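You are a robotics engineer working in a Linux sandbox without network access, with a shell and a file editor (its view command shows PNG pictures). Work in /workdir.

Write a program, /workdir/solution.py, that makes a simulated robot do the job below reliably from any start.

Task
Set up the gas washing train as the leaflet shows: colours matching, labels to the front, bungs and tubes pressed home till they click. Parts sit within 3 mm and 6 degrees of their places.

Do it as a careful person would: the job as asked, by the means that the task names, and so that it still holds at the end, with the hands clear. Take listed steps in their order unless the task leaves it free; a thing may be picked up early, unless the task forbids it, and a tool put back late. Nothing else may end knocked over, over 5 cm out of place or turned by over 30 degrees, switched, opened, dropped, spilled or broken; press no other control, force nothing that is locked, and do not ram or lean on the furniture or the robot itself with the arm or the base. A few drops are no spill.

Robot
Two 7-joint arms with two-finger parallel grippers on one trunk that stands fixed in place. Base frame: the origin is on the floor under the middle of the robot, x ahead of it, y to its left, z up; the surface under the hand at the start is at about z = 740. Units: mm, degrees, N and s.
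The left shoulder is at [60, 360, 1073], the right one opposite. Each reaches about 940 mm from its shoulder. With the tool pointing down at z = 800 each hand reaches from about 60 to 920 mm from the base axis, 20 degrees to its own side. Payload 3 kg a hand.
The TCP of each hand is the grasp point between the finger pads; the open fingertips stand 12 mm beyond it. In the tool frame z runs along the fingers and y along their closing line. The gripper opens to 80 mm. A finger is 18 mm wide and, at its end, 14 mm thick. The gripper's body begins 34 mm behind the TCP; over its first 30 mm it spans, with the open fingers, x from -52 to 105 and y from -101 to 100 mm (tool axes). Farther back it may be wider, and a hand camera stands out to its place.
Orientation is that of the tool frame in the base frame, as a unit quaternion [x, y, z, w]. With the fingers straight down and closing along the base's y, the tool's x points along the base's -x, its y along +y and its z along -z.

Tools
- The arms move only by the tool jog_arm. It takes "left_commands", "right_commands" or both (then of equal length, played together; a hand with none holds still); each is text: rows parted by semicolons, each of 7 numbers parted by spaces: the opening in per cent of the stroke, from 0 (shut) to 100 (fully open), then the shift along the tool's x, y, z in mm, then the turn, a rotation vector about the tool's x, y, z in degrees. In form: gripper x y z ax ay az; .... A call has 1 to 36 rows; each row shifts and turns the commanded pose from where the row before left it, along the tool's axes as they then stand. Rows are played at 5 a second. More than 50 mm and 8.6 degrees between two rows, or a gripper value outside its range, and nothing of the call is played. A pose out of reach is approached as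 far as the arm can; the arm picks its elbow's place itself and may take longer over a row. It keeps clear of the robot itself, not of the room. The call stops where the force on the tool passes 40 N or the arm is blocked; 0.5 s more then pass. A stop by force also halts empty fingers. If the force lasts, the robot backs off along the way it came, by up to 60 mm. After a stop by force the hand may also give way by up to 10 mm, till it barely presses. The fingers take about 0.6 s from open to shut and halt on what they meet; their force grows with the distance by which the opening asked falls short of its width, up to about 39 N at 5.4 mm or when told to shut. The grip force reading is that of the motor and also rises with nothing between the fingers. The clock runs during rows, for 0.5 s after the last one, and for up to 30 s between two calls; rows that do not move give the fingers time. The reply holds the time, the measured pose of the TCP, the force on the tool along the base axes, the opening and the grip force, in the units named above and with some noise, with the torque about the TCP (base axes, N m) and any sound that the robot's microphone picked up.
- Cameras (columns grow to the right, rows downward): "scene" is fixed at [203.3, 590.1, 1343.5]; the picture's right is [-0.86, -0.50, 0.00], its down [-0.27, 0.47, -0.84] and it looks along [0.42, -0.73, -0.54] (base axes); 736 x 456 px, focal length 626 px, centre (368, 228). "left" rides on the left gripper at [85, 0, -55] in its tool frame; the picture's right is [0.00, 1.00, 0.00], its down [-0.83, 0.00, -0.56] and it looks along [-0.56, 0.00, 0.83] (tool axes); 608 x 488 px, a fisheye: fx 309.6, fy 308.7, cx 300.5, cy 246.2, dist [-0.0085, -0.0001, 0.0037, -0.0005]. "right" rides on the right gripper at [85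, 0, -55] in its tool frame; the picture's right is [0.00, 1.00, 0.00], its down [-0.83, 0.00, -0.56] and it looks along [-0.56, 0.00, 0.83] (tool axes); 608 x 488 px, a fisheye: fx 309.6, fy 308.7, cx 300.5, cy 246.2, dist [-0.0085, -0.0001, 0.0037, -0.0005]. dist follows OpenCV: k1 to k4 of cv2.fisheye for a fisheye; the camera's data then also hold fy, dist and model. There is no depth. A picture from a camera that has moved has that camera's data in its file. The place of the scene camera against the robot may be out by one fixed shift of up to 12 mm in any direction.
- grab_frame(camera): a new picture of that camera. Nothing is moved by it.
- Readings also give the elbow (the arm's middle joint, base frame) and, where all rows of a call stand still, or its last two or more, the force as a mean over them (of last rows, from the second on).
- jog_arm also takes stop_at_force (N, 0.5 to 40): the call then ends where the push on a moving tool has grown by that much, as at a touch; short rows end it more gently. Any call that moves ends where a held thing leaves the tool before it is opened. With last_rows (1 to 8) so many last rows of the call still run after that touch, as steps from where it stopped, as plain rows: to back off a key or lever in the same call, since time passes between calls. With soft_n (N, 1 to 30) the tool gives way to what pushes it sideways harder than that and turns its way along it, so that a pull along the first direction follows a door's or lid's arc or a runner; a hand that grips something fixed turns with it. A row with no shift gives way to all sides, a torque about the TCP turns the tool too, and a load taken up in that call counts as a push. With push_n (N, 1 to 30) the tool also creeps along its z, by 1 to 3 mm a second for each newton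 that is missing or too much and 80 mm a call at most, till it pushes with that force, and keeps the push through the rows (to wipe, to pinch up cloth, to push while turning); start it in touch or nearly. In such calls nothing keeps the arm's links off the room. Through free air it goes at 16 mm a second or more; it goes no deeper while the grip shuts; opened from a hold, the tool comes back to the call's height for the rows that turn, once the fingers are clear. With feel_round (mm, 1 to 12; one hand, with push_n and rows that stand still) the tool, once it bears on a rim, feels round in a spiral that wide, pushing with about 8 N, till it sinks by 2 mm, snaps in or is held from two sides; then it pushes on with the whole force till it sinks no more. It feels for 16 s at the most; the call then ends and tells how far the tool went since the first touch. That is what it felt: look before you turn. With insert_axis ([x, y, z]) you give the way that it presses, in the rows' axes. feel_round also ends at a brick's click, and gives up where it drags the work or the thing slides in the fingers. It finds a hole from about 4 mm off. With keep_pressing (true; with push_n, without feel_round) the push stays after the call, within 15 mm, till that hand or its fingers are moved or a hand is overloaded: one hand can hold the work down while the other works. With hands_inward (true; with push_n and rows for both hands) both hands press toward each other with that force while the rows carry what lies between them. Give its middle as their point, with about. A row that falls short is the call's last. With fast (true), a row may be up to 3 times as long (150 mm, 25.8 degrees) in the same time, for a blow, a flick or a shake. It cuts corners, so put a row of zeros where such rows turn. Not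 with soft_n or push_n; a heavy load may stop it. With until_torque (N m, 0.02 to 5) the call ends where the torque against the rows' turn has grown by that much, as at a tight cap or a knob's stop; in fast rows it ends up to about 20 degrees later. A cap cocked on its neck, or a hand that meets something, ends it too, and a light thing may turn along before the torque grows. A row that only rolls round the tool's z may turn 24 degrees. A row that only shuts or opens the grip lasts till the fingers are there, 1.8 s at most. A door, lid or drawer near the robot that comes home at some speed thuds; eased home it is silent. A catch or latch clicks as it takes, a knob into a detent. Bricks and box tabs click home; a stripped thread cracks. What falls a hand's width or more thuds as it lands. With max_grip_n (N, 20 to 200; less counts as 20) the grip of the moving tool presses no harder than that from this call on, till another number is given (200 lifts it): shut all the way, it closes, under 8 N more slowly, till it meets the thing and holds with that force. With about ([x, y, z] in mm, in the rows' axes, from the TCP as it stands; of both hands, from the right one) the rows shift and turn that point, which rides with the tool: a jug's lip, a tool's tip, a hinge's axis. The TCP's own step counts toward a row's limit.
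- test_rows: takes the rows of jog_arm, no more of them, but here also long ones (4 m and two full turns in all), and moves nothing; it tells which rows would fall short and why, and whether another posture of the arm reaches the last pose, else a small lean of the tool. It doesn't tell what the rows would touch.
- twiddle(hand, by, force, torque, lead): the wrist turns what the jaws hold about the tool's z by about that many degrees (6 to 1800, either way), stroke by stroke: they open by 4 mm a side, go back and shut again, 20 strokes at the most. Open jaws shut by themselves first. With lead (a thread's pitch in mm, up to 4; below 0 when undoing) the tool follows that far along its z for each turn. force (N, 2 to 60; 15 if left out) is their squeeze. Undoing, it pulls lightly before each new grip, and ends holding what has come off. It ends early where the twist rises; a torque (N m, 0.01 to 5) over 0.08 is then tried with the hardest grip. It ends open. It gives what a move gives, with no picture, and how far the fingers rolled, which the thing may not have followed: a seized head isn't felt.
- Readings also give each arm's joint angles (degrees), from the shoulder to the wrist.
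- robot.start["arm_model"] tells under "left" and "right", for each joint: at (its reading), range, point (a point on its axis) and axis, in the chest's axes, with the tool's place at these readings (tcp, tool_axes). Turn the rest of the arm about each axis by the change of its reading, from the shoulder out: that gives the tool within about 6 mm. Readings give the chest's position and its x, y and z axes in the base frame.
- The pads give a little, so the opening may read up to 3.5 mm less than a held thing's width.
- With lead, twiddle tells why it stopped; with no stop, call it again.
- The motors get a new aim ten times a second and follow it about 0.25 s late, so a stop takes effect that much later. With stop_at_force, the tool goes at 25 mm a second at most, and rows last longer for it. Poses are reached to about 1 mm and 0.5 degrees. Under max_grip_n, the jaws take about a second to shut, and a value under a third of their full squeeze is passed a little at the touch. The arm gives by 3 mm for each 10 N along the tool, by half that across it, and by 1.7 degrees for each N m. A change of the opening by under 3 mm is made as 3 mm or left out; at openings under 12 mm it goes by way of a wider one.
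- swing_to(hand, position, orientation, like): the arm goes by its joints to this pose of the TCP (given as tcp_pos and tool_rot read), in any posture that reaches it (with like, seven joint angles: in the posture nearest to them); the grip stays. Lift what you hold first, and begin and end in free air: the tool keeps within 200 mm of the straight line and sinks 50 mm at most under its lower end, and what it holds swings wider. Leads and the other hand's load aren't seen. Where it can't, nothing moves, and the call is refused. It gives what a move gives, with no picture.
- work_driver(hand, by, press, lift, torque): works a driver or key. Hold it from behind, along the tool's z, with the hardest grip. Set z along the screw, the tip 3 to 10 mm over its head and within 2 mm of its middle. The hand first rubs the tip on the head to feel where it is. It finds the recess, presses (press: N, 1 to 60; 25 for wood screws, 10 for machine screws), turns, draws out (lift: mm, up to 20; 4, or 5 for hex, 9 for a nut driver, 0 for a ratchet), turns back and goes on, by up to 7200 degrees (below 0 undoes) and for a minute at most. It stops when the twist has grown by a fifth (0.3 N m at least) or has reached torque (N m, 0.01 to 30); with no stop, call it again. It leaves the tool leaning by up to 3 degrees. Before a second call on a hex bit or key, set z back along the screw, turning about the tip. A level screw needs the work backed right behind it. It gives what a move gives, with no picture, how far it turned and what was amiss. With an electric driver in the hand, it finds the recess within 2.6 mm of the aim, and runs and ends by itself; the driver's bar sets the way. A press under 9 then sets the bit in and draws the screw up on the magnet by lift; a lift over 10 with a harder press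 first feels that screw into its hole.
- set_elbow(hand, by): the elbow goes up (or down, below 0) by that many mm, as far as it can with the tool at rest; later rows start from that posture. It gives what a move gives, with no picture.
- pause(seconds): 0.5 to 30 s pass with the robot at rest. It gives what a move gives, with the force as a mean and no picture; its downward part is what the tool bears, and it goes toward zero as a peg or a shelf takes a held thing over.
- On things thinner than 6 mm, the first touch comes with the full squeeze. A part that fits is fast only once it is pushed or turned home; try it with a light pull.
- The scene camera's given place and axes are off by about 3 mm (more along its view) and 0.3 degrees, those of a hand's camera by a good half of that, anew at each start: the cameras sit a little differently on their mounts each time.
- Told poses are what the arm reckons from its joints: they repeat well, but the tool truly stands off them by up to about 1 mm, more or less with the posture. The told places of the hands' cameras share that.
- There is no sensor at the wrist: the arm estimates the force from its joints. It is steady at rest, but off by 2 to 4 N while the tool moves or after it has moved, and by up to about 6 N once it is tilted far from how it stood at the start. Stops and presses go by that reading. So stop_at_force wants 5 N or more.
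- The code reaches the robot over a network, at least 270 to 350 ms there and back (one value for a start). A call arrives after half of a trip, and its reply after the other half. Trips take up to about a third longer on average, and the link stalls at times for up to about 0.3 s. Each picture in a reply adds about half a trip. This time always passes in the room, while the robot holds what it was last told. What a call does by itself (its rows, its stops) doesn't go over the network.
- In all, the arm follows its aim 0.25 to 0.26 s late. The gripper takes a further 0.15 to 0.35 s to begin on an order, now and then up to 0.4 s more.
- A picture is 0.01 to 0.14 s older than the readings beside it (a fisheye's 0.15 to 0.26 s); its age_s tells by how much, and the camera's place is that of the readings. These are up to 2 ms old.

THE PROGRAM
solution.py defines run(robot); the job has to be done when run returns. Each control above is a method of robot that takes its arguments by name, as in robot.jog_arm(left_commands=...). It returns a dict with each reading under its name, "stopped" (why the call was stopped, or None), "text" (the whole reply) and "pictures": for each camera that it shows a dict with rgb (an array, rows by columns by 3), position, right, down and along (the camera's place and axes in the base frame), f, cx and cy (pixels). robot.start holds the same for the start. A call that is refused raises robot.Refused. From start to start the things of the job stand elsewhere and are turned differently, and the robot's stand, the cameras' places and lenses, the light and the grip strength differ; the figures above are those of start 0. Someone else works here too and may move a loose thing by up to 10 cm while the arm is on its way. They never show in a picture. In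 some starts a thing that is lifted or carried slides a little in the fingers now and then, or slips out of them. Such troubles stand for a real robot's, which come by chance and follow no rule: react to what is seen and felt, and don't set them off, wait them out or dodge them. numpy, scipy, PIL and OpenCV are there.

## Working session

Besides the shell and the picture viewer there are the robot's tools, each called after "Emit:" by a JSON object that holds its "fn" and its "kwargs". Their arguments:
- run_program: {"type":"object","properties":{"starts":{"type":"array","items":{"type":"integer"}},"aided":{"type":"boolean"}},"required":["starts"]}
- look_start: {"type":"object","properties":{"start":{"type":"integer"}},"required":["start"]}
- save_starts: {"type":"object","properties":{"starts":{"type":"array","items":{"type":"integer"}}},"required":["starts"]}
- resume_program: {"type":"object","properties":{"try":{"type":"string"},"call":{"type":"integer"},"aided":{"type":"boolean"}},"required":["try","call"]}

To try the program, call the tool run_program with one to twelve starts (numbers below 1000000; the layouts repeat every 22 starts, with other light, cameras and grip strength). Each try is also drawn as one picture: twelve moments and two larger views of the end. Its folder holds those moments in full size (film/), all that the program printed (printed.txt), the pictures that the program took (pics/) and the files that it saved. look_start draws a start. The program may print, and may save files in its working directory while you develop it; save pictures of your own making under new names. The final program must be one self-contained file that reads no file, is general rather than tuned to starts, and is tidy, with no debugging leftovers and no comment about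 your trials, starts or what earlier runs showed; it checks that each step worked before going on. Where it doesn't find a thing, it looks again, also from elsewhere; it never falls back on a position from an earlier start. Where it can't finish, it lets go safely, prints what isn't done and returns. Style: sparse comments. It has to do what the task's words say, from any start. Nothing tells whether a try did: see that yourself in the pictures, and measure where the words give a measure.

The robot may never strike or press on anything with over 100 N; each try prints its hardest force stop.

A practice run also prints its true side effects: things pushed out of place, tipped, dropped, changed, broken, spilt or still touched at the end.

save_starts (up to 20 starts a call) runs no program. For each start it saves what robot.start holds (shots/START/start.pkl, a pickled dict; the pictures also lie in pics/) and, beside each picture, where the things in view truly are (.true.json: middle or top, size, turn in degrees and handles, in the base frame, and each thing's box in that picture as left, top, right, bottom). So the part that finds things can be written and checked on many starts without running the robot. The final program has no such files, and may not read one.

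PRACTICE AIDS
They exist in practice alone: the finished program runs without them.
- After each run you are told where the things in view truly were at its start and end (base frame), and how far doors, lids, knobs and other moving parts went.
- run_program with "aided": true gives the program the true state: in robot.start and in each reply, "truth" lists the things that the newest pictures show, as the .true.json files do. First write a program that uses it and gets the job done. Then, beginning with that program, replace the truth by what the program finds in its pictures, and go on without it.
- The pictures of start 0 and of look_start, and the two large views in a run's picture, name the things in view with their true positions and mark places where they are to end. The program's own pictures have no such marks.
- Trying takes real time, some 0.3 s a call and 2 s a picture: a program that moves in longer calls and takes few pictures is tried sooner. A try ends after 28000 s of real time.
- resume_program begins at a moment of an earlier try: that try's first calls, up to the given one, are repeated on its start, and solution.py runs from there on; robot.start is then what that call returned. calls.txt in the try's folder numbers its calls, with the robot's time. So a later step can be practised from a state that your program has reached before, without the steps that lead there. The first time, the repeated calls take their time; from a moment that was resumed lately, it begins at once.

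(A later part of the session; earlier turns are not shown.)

```bash
cd /workdir; mkdir -p dev view; cat > dev/ov.py <<'E'
import json,glob,pickle,numpy as np
for s in range(22):
    th={}
    for f in glob.glob(f'shots/{s}/pics/*.true.json'):
        for t in json.load(open(f))['things']:
            th[t['name']]=t
    d=pickle.load(open(f'shots/{s}/start.pkl','rb'))
    print('== start',s,'L',d['left_tcp_pos'],'R',d['right_tcp_pos'],'cam',d['pictures']['scene']['position'],d['pictures']['scene']['f'],d['pictures']['scene']['rgb'].shape, d['pictures']['left']['f'])
    for n,t in th.items():
        if any(k in n for k in ['bottle','bung','tube','funnel','rack','tray','stand','leaf','crate']):
            print('   ',n,t['centre'],t['size'],t['yaw'],t['tilt'],t['foot_top_z'],t.get('handles',''))
    print('    other:',[n for n in th if not any(k in n for k in ['bottle','bung','tube','funnel','rack','tray','stand'])])
E
python3 dev/ov.py
```

```text
== start 0 L [643.8, 261.8, 1076.7] R [568.0, -265.6, 1016.0] cam [ 203.3  590.1 1343.5] 626.4 (456, 736, 3) 309.6
    generator bottle [520.0, -145.0, 782.0] [50.0, 50.0, 84.0] -72.0 0 [740.0, 824.0] 
    wash bottle [611.0, 217.0, 782.0] [50.0, 50.0, 84.0] -13.0 0 [740.0, 824.0] 
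    trap bottle [497.0, -13.0, 782.0] [50.0, 50.0, 84.0] -168.0 0 [740.0, 824.0] 
    red bung [769.0, 159.0, 753.0] [38.0, 39.0, 26.0] -75.0 0 [740.0, 766.0] 
    blue bung [623.0, -328.0, 753.0] [38.0, 39.0, 26.0] -177.0 0 [740.0, 766.0] 
    yellow bung [741.0, -180.0, 753.0] [38.0, 39.0, 26.0] -166.0 0 [740.0, 766.0] 
    blue link tube [823.0, 4.0, 805.0] [89.0, 12.0, 114.0] -92.0 0 [748.0, 862.0] 
    yellow link tube [817.0, -165.0, 805.0] [89.0, 12.0, 114.0] -92.0 0 [748.0, 862.0] 
    thistle funnel [610.0, 106.0, 751.0] [31.0, 31.0, 155.0] -161.0 86 [731.0, 771.0] 
    drying tube [825.0, 84.0, 848.0] [18.0, 18.0, 104.0] -92.0 0 [796.0, 900.0] 
    other: ['chloride ball', 'sodium ball', 'thumb nut', 'peg board']
== start 1 L [511.7, 172.1, 1068.0] R [573.9, -279.6, 1007.2] cam [ 522.6  739.3 1360.5] 626.4 (456, 736, 3) 309.6
    generator bottle [867.0, -29.0, 782.0] [50.0, 50.0, 84.0] 123.0 0 [740.0, 824.0] 
    wash bottle [566.0, 236.0, 782.0] [50.0, 50.0, 84.0] -50.0 0 [740.0, 824.0] 
    trap bottle [544.0, 57.0, 782.0] [50.0, 50.0, 84.0] -120.0 0 [740.0, 824.0] 
    red bung [577.0, 152.0, 753.0] [38.0, 39.0, 26.0] -57.0 0 [740.0, 766.0] 
    blue bung [597.0, -188.0, 753.0] [38.0, 39.0, 26.0] 21.0 0 [740.0, 766.0] 
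    yellow bung [707.0, -135.0, 753.0] [38.0, 39.0, 26.0] -150.0 0 [740.0, 766.0] 
    blue link tube [785.0, 75.0, 805.0] [89.0, 12.0, 114.0] -90.0 0 [748.0, 862.0] 
    yellow link tube [785.0, -94.0, 805.0] [89.0, 12.0, 114.0] -90.0 0 [748.0, 862.0] 
    thistle funnel [728.0, 61.0, 749.0] [31.0, 31.0, 155.0] -9.0 85 [724.0, 775.0] 
    drying tube [785.0, 155.0, 848.0] [18.0, 18.0, 104.0] -90.0 0 [796.0, 900.0] 
    tubing rack [785.0, 10.0, 783.0] [340.0, 60.0, 86.0] -90.0 0 [740.0, 826.0] 
    other: ['sodium ball']
== start 2 L [577.1, 189.4, 1099.8] R [487.1, -212.5, 1040.6] cam [ 474.1  662.  1520.5] 574.5 (456, 736, 3) 309.6
    generator bottle [631.0, -322.0, 782.0] [50.0, 50.0, 84.0] -86.0 0 [740.0, 824.0] 
    wash bottle [590.0, 190.0, 782.0] [50.0, 50.0, 84.0] 116.0 0 [740.0, 824.0] 
    trap bottle [486.0, 261.0, 782.0] [50.0, 50.0, 84.0] 113.0 0 [740.0, 824.0] 
    red bung [758.0, 284.0, 753.0] [38.0, 39.0, 26.0] -32.0 0 [740.0, 766.0] 
    blue bung [820.0, -174.0, 753.0] [38.0, 39.0, 26.0] 6.0 0 [740.0, 766.0] 
    yellow bung [658.0, -168.0, 753.0] [38.0, 39.0, 26.0] 157.0 0 [740.0, 766.0] 
    blue link tube [873.0, 128.0, 805.0] [89.0, 12.0, 114.0] -82.0 0 [748.0, 862.0] 
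    yellow link tube [895.0, -39.0, 805.0] [89.0, 12.0, 114.0] -82.0 0 [748.0, 862.0] 
    thistle funnel [642.0, 12.0, 766.0] [31.0, 31.0, 155.0] -42.0 98 [739.0, 793.0] 
    drying tube [862.0, 208.0, 848.0] [18.0, 18.0, 104.0] -82.0 0 [796.0, 900.0] 
    other: []
== start 3 L [612.7, 182.9, 1002.2] R [573.6, -306.9, 1076.0] cam [ 218.4 1293.3 1833.1] 626.4 (456, 736, 3) 309.6
    generator bottle [802.0, -155.0, 782.0] [50.0, 50.0, 84.0] -66.0 0 [740.0, 824.0] 
    wash bottle [709.0, 351.0, 782.0] [50.0, 50.0, 84.0] -75.0 0 [740.0, 824.0] 
    trap bottle [510.0, 96.0, 782.0] [50.0, 50.0, 84.0] -46.0 0 [740.0, 824.0] 
    red bung [664.0, 267.0, 753.0] [38.0, 39.0, 26.0] -64.0 0 [740.0, 766.0] 
    blue bung [601.0, -263.0, 753.0] [38.0, 39.0, 26.0] 68.0 0 [740.0, 766.0] 
    yellow bung [642.0, -152.0, 753.0] [38.0, 39.0, 26.0] -58.0 0 [740.0, 766.0] 
    blue link tube [807.0, 197.0, 805.0] [89.0, 12.0, 114.0] -88.0 0 [748.0, 862.0] 
    yellow link tube [814.0, 28.0, 805.0] [89.0, 12.0, 114.0] -88.0 0 [748.0, 862.0] 
    thistle funnel [563.0, -64.0, 749.0] [31.0, 31.0, 155.0] 0.0 85 [724.0, 775.0] 
    drying tube [803.0, 277.0, 848.0] [18.0, 18.0, 104.0] -88.0 0 [796.0, 900.0] 
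    tubing rack [810.0, 133.0, 783.0] [340.0, 60.0, 86.0] -88.0 0 [740.0, 826.0] 
    leaflet [967.0, 87.0, 873.0] [420.0, 193.0, 265.0] -91.0 0 [740.0, 1005.0] 
    other: ['sodium ball', 'leaflet', 'chloride ball', 'thumb nut']
== start 4 L [569.5, 247.6, 1094.8] R [506.5, -179.2, 1085.3] cam [ 141.4 1310.1 1734.1] 626.4 (456, 736, 3) 309.6
    generator bottle [476.0, 31.0, 782.0] [50.0, 50.0, 84.0] 80.0 0 [740.0, 824.0] 
    wash bottle [659.0, 314.0, 782.0] [50.0, 50.0, 84.0] 18.0 0 [740.0, 824.0] 
    trap bottle [677.0, 97.0, 782.0] [50.0, 50.0, 84.0] 28.0 0 [740.0, 824.0] 
    red bung [671.0, 218.0, 753.0] [38.0, 39.0, 26.0] -105.0 0 [740.0, 766.0] 
    blue bung [617.0, -273.0, 753.0] [38.0, 39.0, 26.0] -132.0 0 [740.0, 766.0] 
    yellow bung [537.0, -158.0, 753.0] [38.0, 39.0, 26.0] -146.0 0 [740.0, 766.0] 
    blue link tube [787.0, 61.0, 805.0] [89.0, 12.0, 114.0] -94.0 0 [748.0, 862.0] 
    yellow link tube [774.0, -107.0, 805.0] [89.0, 12.0, 114.0] -94.0 0 [748.0, 862.0] 
    thistle funnel [696.0, -88.0, 749.0] [31.0, 31.0, 155.0] -8.0 85 [724.0, 775.0] 
    drying tube [792.0, 142.0, 848.0] [18.0, 18.0, 104.0] -94.0 0 [796.0, 900.0] 
    other: ['sodium ball', 'chloride ball', 'thumb nut', 'peg board']
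== start 5 L [608.8, 184.2, 1082.7] R [579.9, -353.0, 1096.5] cam [ 242.  1300.4 1724.5] 626.4 (456, 736, 3) 309.6
    generator bottle [846.0, -272.0, 782.0] [50.0, 50.0, 84.0] 155.0 0 [740.0, 824.0] 
    wash bottle [541.0, 144.0, 782.0] [50.0, 50.0, 84.0] -171.0 0 [740.0, 824.0] 
    trap bottle [594.0, -69.0, 782.0] [50.0, 50.0, 84.0] -14.0 0 [740.0, 824.0] 
    red bung [646.0, 201.0, 753.0] [38.0, 39.0, 26.0] -142.0 0 [740.0, 766.0] 
    blue bung [609.0, -254.0, 753.0] [38.0, 39.0, 26.0] -169.0 0 [740.0, 766.0] 
    yellow bung [765.0, -147.0, 753.0] [38.0, 39.0, 26.0] 60.0 0 [740.0, 766.0] 
    blue link tube [868.0, 92.0, 805.0] [89.0, 12.0, 114.0] -79.0 0 [748.0, 862.0] 
    yellow link tube [901.0, -74.0, 805.0] [89.0, 12.0, 114.0] -79.0 0 [748.0, 862.0] 
    thistle funnel [732.0, 151.0, 749.0] [31.0, 31.0, 155.0] 38.0 85 [724.0, 775.0] 
    drying tube [852.0, 171.0, 848.0] [18.0, 18.0, 104.0] -79.0 0 [796.0, 900.0] 
    tubing rack [880.0, 28.0, 783.0] [340.0, 60.0, 86.0] -79.0 0 [740.0, 826.0] 
    other: ['sodium ball', 'chloride ball']
== start 6 L [645.0, 258.8, 1028.9] R [605.7, -189.6, 1074.6] cam [  60.1 1257.7 1795.9] 626.4 (456, 736, 3) 309.6
    generator bottle [521.0, -24.0, 782.0] [50.0, 50.0, 84.0] -44.0 0 [740.0, 824.0] 
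    wash bottle [813.0, 269.0, 782.0] [50.0, 50.0, 84.0] 31.0 0 [740.0, 824.0] 
    trap bottle [583.0, 321.0, 782.0] [50.0, 50.0, 84.0] -3.0 0 [740.0, 824.0] 
    red bung [677.0, 242.0, 753.0] [38.0, 39.0, 26.0] -37.0 0 [740.0, 766.0] 
    blue bung [586.0, -264.0, 753.0] [38.0, 39.0, 26.0] 65.0 0 [740.0, 766.0] 
    yellow bung [596.0, -138.0, 753.0] [38.0, 39.0, 26.0] -112.0 0 [740.0, 766.0] 
    blue link tube [845.0, 105.0, 805.0] [89.0, 12.0, 114.0] -101.0 0 [748.0, 862.0] 
    yellow link tube [814.0, -61.0, 805.0] [89.0, 12.0, 114.0] -101.0 0 [748.0, 862.0] 
    thistle funnel [690.0, 142.0, 764.0] [31.0, 31.0, 155.0] 32.0 96 [736.0, 791.0] 
    drying tube [860.0, 184.0, 848.0] [18.0, 18.0, 104.0] -101.0 0 [796.0, 900.0] 
    tubing rack [833.0, 42.0, 783.0] [340.0, 60.0, 86.0] -101.0 0 [740.0, 826.0] 
    other: ['chloride ball', 'sodium ball', 'thumb nut']
== start 7 L [586.5, 160.4, 1033.5] R [564.2, -390.6, 1083.6] cam [ 326.2  667.5 1443.5] 594.0 (456, 736, 3) 309.6
    generator bottle [540.0, -425.0, 782.0] [50.0, 50.0, 84.0] 148.0 0 [740.0, 824.0] 
    wash bottle [770.0, 235.0, 782.0] [50.0, 50.0, 84.0] -173.0 0 [740.0, 824.0] 
    trap bottle [633.0, 323.0, 782.0] [50.0, 50.0, 84.0] 151.0 0 [740.0, 824.0] 
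    red bung [562.0, 219.0, 753.0] [38.0, 39.0, 26.0] 72.0 0 [740.0, 766.0] 
    blue bung [609.0, -273.0, 753.0] [38.0, 39.0, 26.0] 40.0 0 [740.0, 766.0] 
    yellow bung [515.0, -148.0, 753.0] [38.0, 39.0, 26.0] 35.0 0 [740.0, 766.0] 
    blue link tube [735.0, 75.0, 805.0] [89.0, 12.0, 114.0] -90.0 0 [748.0, 862.0] 
    yellow link tube [735.0, -94.0, 805.0] [89.0, 12.0, 114.0] -90.0 0 [748.0, 862.0] 
    thistle funnel [744.0, -238.0, 749.0] [31.0, 31.0, 155.0] 168.0 85 [724.0, 775.0] 
    drying tube [735.0, 155.0, 848.0] [18.0, 18.0, 104.0] -90.0 0 [796.0, 900.0] 
    tubing rack [735.0, 10.0, 783.0] [340.0, 60.0, 86.0] -90.0 0 [740.0, 826.0] 
    other: ['sodium ball', 'chloride ball', 'thumb nut']
== start 8 L [523.9, 261.1, 1106.4] R [522.7, -258.7, 1091.5] cam [ 424.9  702.7 1450.6] 621.7 (456, 736, 3) 309.6
    generator bottle [820.0, 4.0, 782.0] [50.0, 50.0, 84.0] 136.0 0 [740.0, 824.0] 
    wash bottle [824.0, 278.0, 782.0] [50.0, 50.0, 84.0] 148.0 0 [740.0, 824.0] 
    trap bottle [436.0, 230.0, 782.0] [50.0, 50.0, 84.0] 70.0 0 [740.0, 824.0] 
    red bung [633.0, 181.0, 753.0] [38.0, 39.0, 26.0] 100.0 0 [740.0, 766.0] 
    blue bung [570.0, -187.0, 753.0] [38.0, 39.0, 26.0] 25.0 0 [740.0, 766.0] 
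    yellow bung [686.0, -206.0, 753.0] [38.0, 39.0, 26.0] -150.0 0 [740.0, 766.0] 
    blue link tube [735.0, 75.0, 805.0] [89.0, 12.0, 114.0] -90.0 0 [748.0, 862.0] 
    yellow link tube [735.0, -94.0, 805.0] [89.0, 12.0, 114.0] -90.0 0 [748.0, 862.0] 
    thistle funnel [661.0, -37.0, 749.0] [31.0, 31.0, 155.0] -8.0 85 [724.0, 775.0] 
    drying tube [735.0, 155.0, 848.0] [18.0, 18.0, 104.0] -90.0 0 [796.0, 900.0] 
    other: ['sodium ball', 'chloride ball']
== start 9 L [497.9, 174.6, 1049.0] R [546.8, -215.5, 1041.3] cam [ 553.8  593.2 1609.4] 399.7 (456, 736, 3) 309.6
    generator bottle [764.0, -318.0, 782.0] [50.0, 50.0, 84.0] -149.0 0 [740.0, 824.0] 
    wash bottle [561.0, 413.0, 782.0] [50.0, 50.0, 84.0] 54.0 0 [740.0, 824.0] 
    trap bottle [609.0, 179.0, 782.0] [50.0, 50.0, 84.0] 17.0 0 [740.0, 824.0] 
    red bung [774.0, 229.0, 753.0] [38.0, 39.0, 26.0] -104.0 0 [740.0, 766.0] 
    blue bung [631.0, -265.0, 753.0] [38.0, 39.0, 26.0] -168.0 0 [740.0, 766.0] 
    yellow bung [718.0, -122.0, 753.0] [38.0, 39.0, 26.0] 85.0 0 [740.0, 766.0] 
    blue link tube [885.0, 165.0, 805.0] [89.0, 12.0, 114.0] -95.0 0 [748.0, 862.0] 
    yellow link tube [869.0, -3.0, 805.0] [89.0, 12.0, 114.0] -95.0 0 [748.0, 862.0] 
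    thistle funnel [778.0, 100.0, 749.0] [31.0, 31.0, 155.0] -13.0 85 [724.0, 775.0] 
    drying tube [893.0, 245.0, 848.0] [18.0, 18.0, 104.0] -95.0 0 [796.0, 900.0] 
    other: []
== start 10 L [523.8, 194.6, 1021.5] R [473.9, -241.5, 1044.3] cam [ 434.5 -204.1 1741.9] 592.4 (456, 736, 3) 309.6
    generator bottle [762.0, -320.0, 782.0] [50.0, 50.0, 84.0] 74.0 0 [740.0, 824.0] 
    wash bottle [737.0, 243.0, 782.0] [50.0, 50.0, 84.0] -130.0 0 [740.0, 824.0] 
    trap bottle [649.0, 301.0, 782.0] [50.0, 50.0, 84.0] -71.0 0 [740.0, 824.0] 
    red bung [632.0, 209.0, 753.0] [38.0, 39.0, 26.0] -40.0 0 [740.0, 766.0] 
    blue bung [601.0, -287.0, 753.0] [38.0, 39.0, 26.0] -38.0 0 [740.0, 766.0] 
    yellow bung [567.0, -190.0, 753.0] [38.0, 39.0, 26.0] -78.0 0 [740.0, 766.0] 
    blue link tube [786.0, 34.0, 805.0] [89.0, 12.0, 114.0] -99.0 0 [748.0, 862.0] 
    yellow link tube [761.0, -133.0, 805.0] [89.0, 12.0, 114.0] -99.0 0 [748.0, 862.0] 
    thistle funnel [660.0, -38.0, 749.0] [31.0, 31.0, 155.0] 158.0 85 [724.0, 775.0] 
    drying tube [798.0, 114.0, 848.0] [18.0, 18.0, 104.0] -99.0 0 [796.0, 900.0] 
    tubing rack [776.0, -29.0, 783.0] [340.0, 60.0, 86.0] -99.0 0 [740.0, 826.0] 
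    other: ['sodium ball', 'chloride ball', 'peg board']
== start 11 L [523.1, 156.1, 1054.3] R [577.0, -215.6, 1048.7] cam [ 126.2  827.4 1652.3] 626.4 (456, 736, 3) 309.6
    generator bottle [480.0, -98.0, 782.0] [50.0, 50.0, 84.0] 25.0 0 [740.0, 824.0] 
    wash bottle [513.0, 38.0, 782.0] [50.0, 50.0, 84.0] -140.0 0 [740.0, 824.0] 
    trap bottle [667.0, -62.0, 782.0] [50.0, 50.0, 84.0] 3.0 0 [740.0, 824.0] 
    red bung [726.0, 231.0, 753.0] [38.0, 39.0, 26.0] -75.0 0 [740.0, 766.0] 
    blue bung [683.0, -242.0, 753.0] [38.0, 39.0, 26.0] 46.0 0 [740.0, 766.0] 
    yellow bung [593.0, -215.0, 753.0] [38.0, 39.0, 26.0] -119.0 0 [740.0, 766.0] 
    blue link tube [756.0, 59.0, 805.0] [89.0, 12.0, 114.0] -89.0 0 [748.0, 862.0] 
    yellow link tube [759.0, -109.0, 805.0] [89.0, 12.0, 114.0] -89.0 0 [748.0, 862.0] 
    thistle funnel [672.0, 110.0, 749.0] [31.0, 31.0, 155.0] -42.0 85 [724.0, 775.0] 
    drying tube [755.0, 140.0, 848.0] [18.0, 18.0, 104.0] -89.0 0 [796.0, 900.0] 
    tubing rack [757.0, -5.0, 783.0] [340.0, 60.0, 86.0] -89.0 0 [740.0, 826.0] 
    other: ['sodium ball', 'chloride ball']
== start 12 L [650.2, 225.4, 1044.9] R [584.5, -298.0, 1033.3] cam [ 355.1  -25.8 1774.3] 498.8 (456, 736, 3) 309.6
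    generator bottle [575.0, -290.0, 782.0] [50.0, 50.0, 84.0] -107.0 0 [740.0, 824.0] 
    wash bottle [438.0, 206.0, 782.0] [50.0, 50.0, 84.0] 82.0 0 [740.0, 824.0] 
    trap bottle [496.0, 32.0, 782.0] [50.0, 50.0, 84.0] 52.0 0 [740.0, 824.0] 
    red bung [626.0, 234.0, 753.0] [38.0, 39.0, 26.0] -85.0 0 [740.0, 766.0] 
    blue bung [730.0, -306.0, 753.0] [38.0, 39.0, 26.0] 35.0 0 [740.0, 766.0] 
    yellow bung [596.0, -203.0, 753.0] [38.0, 39.0, 26.0] -156.0 0 [740.0, 766.0] 
    blue link tube [768.0, 96.0, 805.0] [89.0, 12.0, 114.0] -100.0 0 [748.0, 862.0] 
    yellow link tube [737.0, -71.0, 805.0] [89.0, 12.0, 114.0] -100.0 0 [748.0, 862.0] 
    thistle funnel [724.0, 210.0, 749.0] [31.0, 31.0, 155.0] -9.0 85 [724.0, 775.0] 
    drying tube [782.0, 175.0, 848.0] [18.0, 18.0, 104.0] -100.0 0 [796.0, 900.0] 
    tubing rack [756.0, 32.0, 783.0] [340.0, 60.0, 86.0] -100.0 0 [740.0, 826.0] 
    leaflet [958.0, 88.0, 873.0] [420.0, 193.0, 265.0] -89.0 0 [740.0, 1005.0] 
    other: ['chloride ball', 'sodium ball', 'thumb nut', 'leaflet']
== start 13 L [528.6, 136.0, 1004.8] R [497.9, -249.3, 1000.6] cam [ 134.5  655.3 1363.9] 626.4 (456, 736, 3) 309.6
    generator bottle [463.0, -67.0, 782.0] [50.0, 50.0, 84.0] 109.0 0 [740.0, 824.0] 
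    wash bottle [536.0, 329.0, 782.0] [50.0, 50.0, 84.0] 116.0 0 [740.0, 824.0] 
    trap bottle [481.0, 57.0, 782.0] [50.0, 50.0, 84.0] 54.0 0 [740.0, 824.0] 
    red bung [714.0, 299.0, 753.0] [38.0, 39.0, 26.0] 97.0 0 [740.0, 766.0] 
    blue bung [541.0, -188.0, 753.0] [38.0, 39.0, 26.0] -42.0 0 [740.0, 766.0] 
    yellow bung [620.0, -196.0, 753.0] [38.0, 39.0, 26.0] -173.0 0 [740.0, 766.0] 
    blue link tube [679.0, 129.0, 805.0] [89.0, 12.0, 114.0] -95.0 0 [748.0, 862.0] 
    yellow link tube [664.0, -39.0, 805.0] [89.0, 12.0, 114.0] -95.0 0 [748.0, 862.0] 
    thistle funnel [755.0, -156.0, 749.0] [31.0, 31.0, 155.0] 157.0 85 [724.0, 775.0] 
    drying tube [686.0, 209.0, 848.0] [18.0, 18.0, 104.0] -95.0 0 [796.0, 900.0] 
    tubing rack [673.0, 65.0, 783.0] [340.0, 60.0, 86.0] -95.0 0 [740.0, 826.0] 
    leaflet [943.0, 142.0, 873.0] [420.0, 193.0, 265.0] -79.0 0 [740.0, 1005.0] 
    other: ['sodium ball', 'leaflet']
== start 14 L [656.8, 205.8, 1092.0] R [505.8, -266.8, 1028.9] cam [ 210.2  -97.5 1724.6] 498.0 (456, 736, 3) 309.6
    generator bottle [496.0, -20.0, 782.0] [50.0, 50.0, 84.0] 0.0 0 [740.0, 824.0] 
    wash bottle [437.0, 231.0, 782.0] [50.0, 50.0, 84.0] 91.0 0 [740.0, 824.0] 
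    trap bottle [466.0, 127.0, 782.0] [50.0, 50.0, 84.0] -118.0 0 [740.0, 824.0] 
    red bung [554.0, 289.0, 753.0] [38.0, 39.0, 26.0] -62.0 0 [740.0, 766.0] 
    blue bung [561.0, -275.0, 753.0] [38.0, 39.0, 26.0] 61.0 0 [740.0, 766.0] 
    yellow bung [552.0, -127.0, 753.0] [38.0, 39.0, 26.0] -120.0 0 [740.0, 766.0] 
    blue link tube [748.0, 156.0, 805.0] [89.0, 12.0, 114.0] -90.0 0 [748.0, 862.0] 
    yellow link tube [747.0, -13.0, 805.0] [89.0, 12.0, 114.0] -90.0 0 [748.0, 862.0] 
    thistle funnel [723.0, -185.0, 749.0] [31.0, 31.0, 155.0] -5.0 85 [724.0, 775.0] 
    drying tube [748.0, 236.0, 848.0] [18.0, 18.0, 104.0] -90.0 0 [796.0, 900.0] 
    tubing rack [747.0, 91.0, 783.0] [340.0, 60.0, 86.0] -90.0 0 [740.0, 826.0] 
    leaflet [928.0, 84.0, 873.0] [420.0, 193.0, 265.0] -98.0 0 [740.0, 1005.0] 
    other: ['leaflet', 'chloride ball', 'sodium ball']
== start 15 L [645.5, 226.4, 1096.4] R [483.9, -324.8, 1035.1] cam [ 167.1 -109.  1774. ] 437.0 (456, 736, 3) 309.6
    generator bottle [399.0, -197.0, 782.0] [50.0, 50.0, 84.0] -121.0 0 [740.0, 824.0] 
    wash bottle [680.0, 332.0, 782.0] [50.0, 50.0, 84.0] -162.0 0 [740.0, 824.0] 
    trap bottle [740.0, 257.0, 782.0] [50.0, 50.0, 84.0] 97.0 0 [740.0, 824.0] 
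    red bung [609.0, 258.0, 753.0] [38.0, 39.0, 26.0] -65.0 0 [740.0, 766.0] 
    blue bung [609.0, -247.0, 753.0] [38.0, 39.0, 26.0] -68.0 0 [740.0, 766.0] 
    yellow bung [526.0, -174.0, 753.0] [38.0, 39.0, 26.0] 32.0 0 [740.0, 766.0] 
    blue link tube [735.0, 75.0, 805.0] [89.0, 12.0, 114.0] -90.0 0 [748.0, 862.0] 
    yellow link tube [735.0, -94.0, 805.0] [89.0, 12.0, 114.0] -90.0 0 [748.0, 862.0] 
    thistle funnel [733.0, -268.0, 750.0] [31.0, 31.0, 155.0] -29.0 85 [727.0, 772.0] 
    drying tube [735.0, 155.0, 848.0] [18.0, 18.0, 104.0] -90.0 0 [796.0, 900.0] 
    tubing rack [735.0, 10.0, 783.0] [340.0, 60.0, 86.0] -90.0 0 [740.0, 826.0] 
    other: ['chloride ball', 'sodium ball', 'thumb nut']
== start 16 L [489.6, 243.9, 1092.7] R [632.5, -268.4, 1069.3] cam [ 311.  -141.3 1735. ] 436.7 (456, 736, 3) 309.6
    generator bottle [542.0, 137.0, 782.0] [50.0, 50.0, 84.0] -146.0 0 [740.0, 824.0] 
    wash bottle [864.0, 249.0, 782.0] [50.0, 50.0, 84.0] -72.0 0 [740.0, 824.0] 
    trap bottle [518.0, 280.0, 782.0] [50.0, 50.0, 84.0] -179.0 0 [740.0, 824.0] 
    red bung [700.0, 156.0, 753.0] [38.0, 39.0, 26.0] -85.0 0 [740.0, 766.0] 
    blue bung [590.0, -208.0, 753.0] [38.0, 39.0, 26.0] 73.0 0 [740.0, 766.0] 
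    yellow bung [609.0, -113.0, 753.0] [38.0, 39.0, 26.0] -126.0 0 [740.0, 766.0] 
    blue link tube [778.0, 129.0, 805.0] [89.0, 12.0, 114.0] -88.0 0 [748.0, 862.0] 
    yellow link tube [783.0, -40.0, 805.0] [89.0, 12.0, 114.0] -88.0 0 [748.0, 862.0] 
    thistle funnel [873.0, -60.0, 749.0] [31.0, 31.0, 155.0] 163.0 85 [724.0, 775.0] 
    drying tube [775.0, 210.0, 848.0] [18.0, 18.0, 104.0] -88.0 0 [796.0, 900.0] 
    other: ['sodium ball']
== start 17 L [539.0, 293.9, 1074.2] R [500.7, -145.5, 1053.9] cam [ 249.7 1149.4 1545.3] 626.4 (456, 736, 3) 309.6
    generator bottle [508.0, -17.0, 782.0] [50.0, 50.0, 84.0] -12.0 0 [740.0, 824.0] 
    wash bottle [684.0, 412.0, 782.0] [50.0, 50.0, 84.0] 34.0 0 [740.0, 824.0] 
    trap bottle [469.0, 149.0, 782.0] [50.0, 50.0, 84.0] -107.0 0 [740.0, 824.0] 
    red bung [616.0, 282.0, 753.0] [38.0, 39.0, 26.0] -153.0 0 [740.0, 766.0] 
    blue bung [748.0, -160.0, 753.0] [38.0, 39.0, 26.0] -122.0 0 [740.0, 766.0] 
    yellow bung [612.0, -134.0, 753.0] [38.0, 39.0, 26.0] -111.0 0 [740.0, 766.0] 
    blue link tube [785.0, 125.0, 805.0] [89.0, 12.0, 114.0] -90.0 0 [748.0, 862.0] 
    yellow link tube [785.0, -44.0, 805.0] [89.0, 12.0, 114.0] -90.0 0 [748.0, 862.0] 
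    thistle funnel [859.0, 87.0, 752.0] [31.0, 31.0, 155.0] -133.0 87 [733.0, 771.0] 
    drying tube [785.0, 205.0, 848.0] [18.0, 18.0, 104.0] -90.0 0 [796.0, 900.0] 
    tubing rack [785.0, 60.0, 783.0] [340.0, 60.0, 86.0] -90.0 0 [740.0, 826.0] 
    other: ['sodium ball', 'chloride ball', 'peg board']
== start 18 L [490.2, 328.6, 1138.5] R [596.4, -219.8, 1120.4] cam [ 110.5  900.4 1772.3] 626.4 (456, 736, 3) 309.6
    generator bottle [454.0, 34.0, 782.0] [50.0, 50.0, 84.0] 77.0 0 [740.0, 824.0] 
    wash bottle [676.0, 385.0, 782.0] [50.0, 50.0, 84.0] -97.0 0 [740.0, 824.0] 
    trap bottle [552.0, 288.0, 782.0] [50.0, 50.0, 84.0] -83.0 0 [740.0, 824.0] 
    red bung [623.0, 274.0, 753.0] [38.0, 39.0, 26.0] -66.0 0 [740.0, 766.0] 
    blue bung [765.0, -169.0, 753.0] [38.0, 39.0, 26.0] -67.0 0 [740.0, 766.0] 
    yellow bung [567.0, -186.0, 753.0] [38.0, 39.0, 26.0] 160.0 0 [740.0, 766.0] 
    blue link tube [757.0, 148.0, 805.0] [89.0, 12.0, 114.0] -91.0 0 [748.0, 862.0] 
    yellow link tube [754.0, -21.0, 805.0] [89.0, 12.0, 114.0] -91.0 0 [748.0, 862.0] 
    thistle funnel [589.0, 306.0, 750.0] [31.0, 31.0, 155.0] 4.0 85 [722.0, 777.0] 
    drying tube [759.0, 228.0, 848.0] [18.0, 18.0, 104.0] -91.0 0 [796.0, 900.0] 
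    other: ['sodium ball', 'chloride ball']
== start 19 L [419.1, 577.1, 1018.2] R [562.5, -329.9, 1029.9] cam [ 349.8  309.9 1881.4] 626.4 (456, 736, 3) 309.6
    generator bottle [506.0, -388.0, 782.0] [50.0, 50.0, 84.0] 110.0 0 [740.0, 824.0] 
    wash bottle [762.0, 166.0, 782.0] [50.0, 50.0, 84.0] -89.0 0 [740.0, 824.0] 
    trap bottle [675.0, 38.0, 782.0] [50.0, 50.0, 84.0] 78.0 0 [740.0, 824.0] 
    red bung [676.0, 145.0, 753.0] [38.0, 39.0, 26.0] -41.0 0 [740.0, 766.0] 
    blue bung [635.0, -263.0, 753.0] [38.0, 39.0, 26.0] 26.0 0 [740.0, 766.0] 
    yellow bung [546.0, -216.0, 753.0] [38.0, 39.0, 26.0] -36.0 0 [740.0, 766.0] 
    blue link tube [763.0, -6.0, 805.0] [89.0, 12.0, 114.0] -93.0 0 [748.0, 862.0] 
    yellow link tube [756.0, -175.0, 805.0] [89.0, 12.0, 114.0] -93.0 0 [748.0, 862.0] 
    thistle funnel [428.0, -37.0, 749.0] [31.0, 31.0, 155.0] 20.0 85 [724.0, 775.0] 
    drying tube [767.0, 75.0, 848.0] [18.0, 18.0, 104.0] -93.0 0 [796.0, 900.0] 
    lattice stand [615.0, 660.0, 809.0] [120.0, 120.0, 138.0] -90.0 0 [740.0, 878.0] 
    other: ['sodium ball', 'chloride ball', 'peg board']
== start 20 L [450.0, 735.2, 1001.1] R [573.9, -268.2, 1013.9] cam [ 313.3  758.7 1710.5] 626.4 (456, 736, 3) 309.6
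    generator bottle [546.0, 5.0, 782.0] [50.0, 50.0, 84.0] -78.0 0 [740.0, 824.0] 
    wash bottle [767.0, 367.0, 782.0] [50.0, 50.0, 84.0] -82.0 0 [740.0, 824.0] 
    trap bottle [876.0, 212.0, 782.0] [50.0, 50.0, 84.0] 19.0 0 [740.0, 824.0] 
    red bung [625.0, 308.0, 753.0] [38.0, 39.0, 26.0] -176.0 0 [740.0, 766.0] 
    blue bung [695.0, -268.0, 753.0] [38.0, 39.0, 26.0] 148.0 0 [740.0, 766.0] 
    yellow bung [667.0, -176.0, 753.0] [38.0, 39.0, 26.0] -113.0 0 [740.0, 766.0] 
    blue link tube [785.0, 125.0, 805.0] [89.0, 12.0, 114.0] -90.0 0 [748.0, 862.0] 
    yellow link tube [785.0, -44.0, 805.0] [89.0, 12.0, 114.0] -90.0 0 [748.0, 862.0] 
    thistle funnel [753.0, -29.0, 752.0] [31.0, 31.0, 155.0] 39.0 87 [733.0, 771.0] 
    drying tube [785.0, 205.0, 848.0] [18.0, 18.0, 104.0] -90.0 0 [796.0, 900.0] 
    lattice stand [665.0, 760.0, 809.0] [120.0, 120.0, 138.0] -90.0 0 [740.0, 878.0] 
    other: ['sodium ball', 'chloride ball', 'peg board']
== start 21 L [540.3, 242.1, 1101.3] R [584.2, -253.9, 1068.4] cam [  68.7  876.9 1712.4] 626.4 (456, 736, 3) 309.6
    generator bottle [561.0, 53.0, 782.0] [50.0, 50.0, 84.0] 127.0 0 [740.0, 824.0] 
    wash bottle [723.0, 353.0, 782.0] [50.0, 50.0, 84.0] 10.0 0 [740.0, 824.0] 
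    trap bottle [577.0, 379.0, 782.0] [50.0, 50.0, 84.0] 169.0 0 [740.0, 824.0] 
    red bung [708.0, 280.0, 753.0] [38.0, 39.0, 26.0] -79.0 0 [740.0, 766.0] 
    blue bung [787.0, -226.0, 753.0] [38.0, 39.0, 26.0] 25.0 0 [740.0, 766.0] 
    yellow bung [620.0, -138.0, 753.0] [38.0, 39.0, 26.0] 173.0 0 [740.0, 766.0] 
    blue link tube [794.0, 142.0, 805.0] [89.0, 12.0, 114.0] -90.0 0 [748.0, 862.0] 
    yellow link tube [794.0, -27.0, 805.0] [89.0, 12.0, 114.0] -90.0 0 [748.0, 862.0] 
    thistle funnel [777.0, -315.0, 749.0] [31.0, 31.0, 155.0] -61.0 85 [724.0, 775.0] 
    drying tube [794.0, 222.0, 848.0] [18.0, 18.0, 104.0] -90.0 0 [796.0, 900.0] 
    tubing rack [794.0, 77.0, 783.0] [340.0, 60.0, 86.0] -90.0 0 [740.0, 826.0] 
    other: ['sodium ball']
```

```bash
cd /workdir; cat > dev/mont.py <<'E'
import sys,cv2,numpy as np
def mont(files,out,cols=2,scale=1.0,labels=None):
    ims=[cv2.imread(f) if isinstance(f,str) else f for f in files]
    ims=[cv2.resize(i,None,fx=scale,fy=scale,interpolation=cv2.INTER_CUBIC if scale>1 else cv2.INTER_AREA) for i in ims]
    h=max(i.shape[0] for i in ims); w=max(i.shape[1] for i in ims)
    rows=(len(ims)+cols-1)//cols
    M=np.zeros((rows*h,cols*w,3),np.uint8)
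    for k,i in enumerate(ims):
        r,c=divmod(k,cols); M[r*h:r*h+i.shape[0],c*w:c*w+i.shape[1]]=i
        if labels: cv2.putText(M,str(labels[k]),(c*w+4,r*h+18),0,0.6,(0,255,255),2)
    cv2.imwrite(out,M)
if __name__=='__main__':
    mont(sys.argv[4:],sys.argv[1],int(sys.argv[2]),float(sys.argv[3]),[f.split('/')[-1] for f in sys.argv[4:]])
E
python3 -c "
import sys; sys.path.insert(0,'dev')
from mont import mont
mont([f'shots/{s}/pics/000_scene.png' for s in range(0,6)],'view/a.png',2,1.0,list(range(0,6)))
mont([f'shots/{s}/pics/000_scene.png' for s in range(6,14)],'view/b.png',2,1.0,list(range(6,14)))
mont([f'shots/{s}/pics/000_scene.png' for s in range(14,22)],'view/c.png',2,1.0,list(range(14,22)))
"
```

```text
(no output)
```

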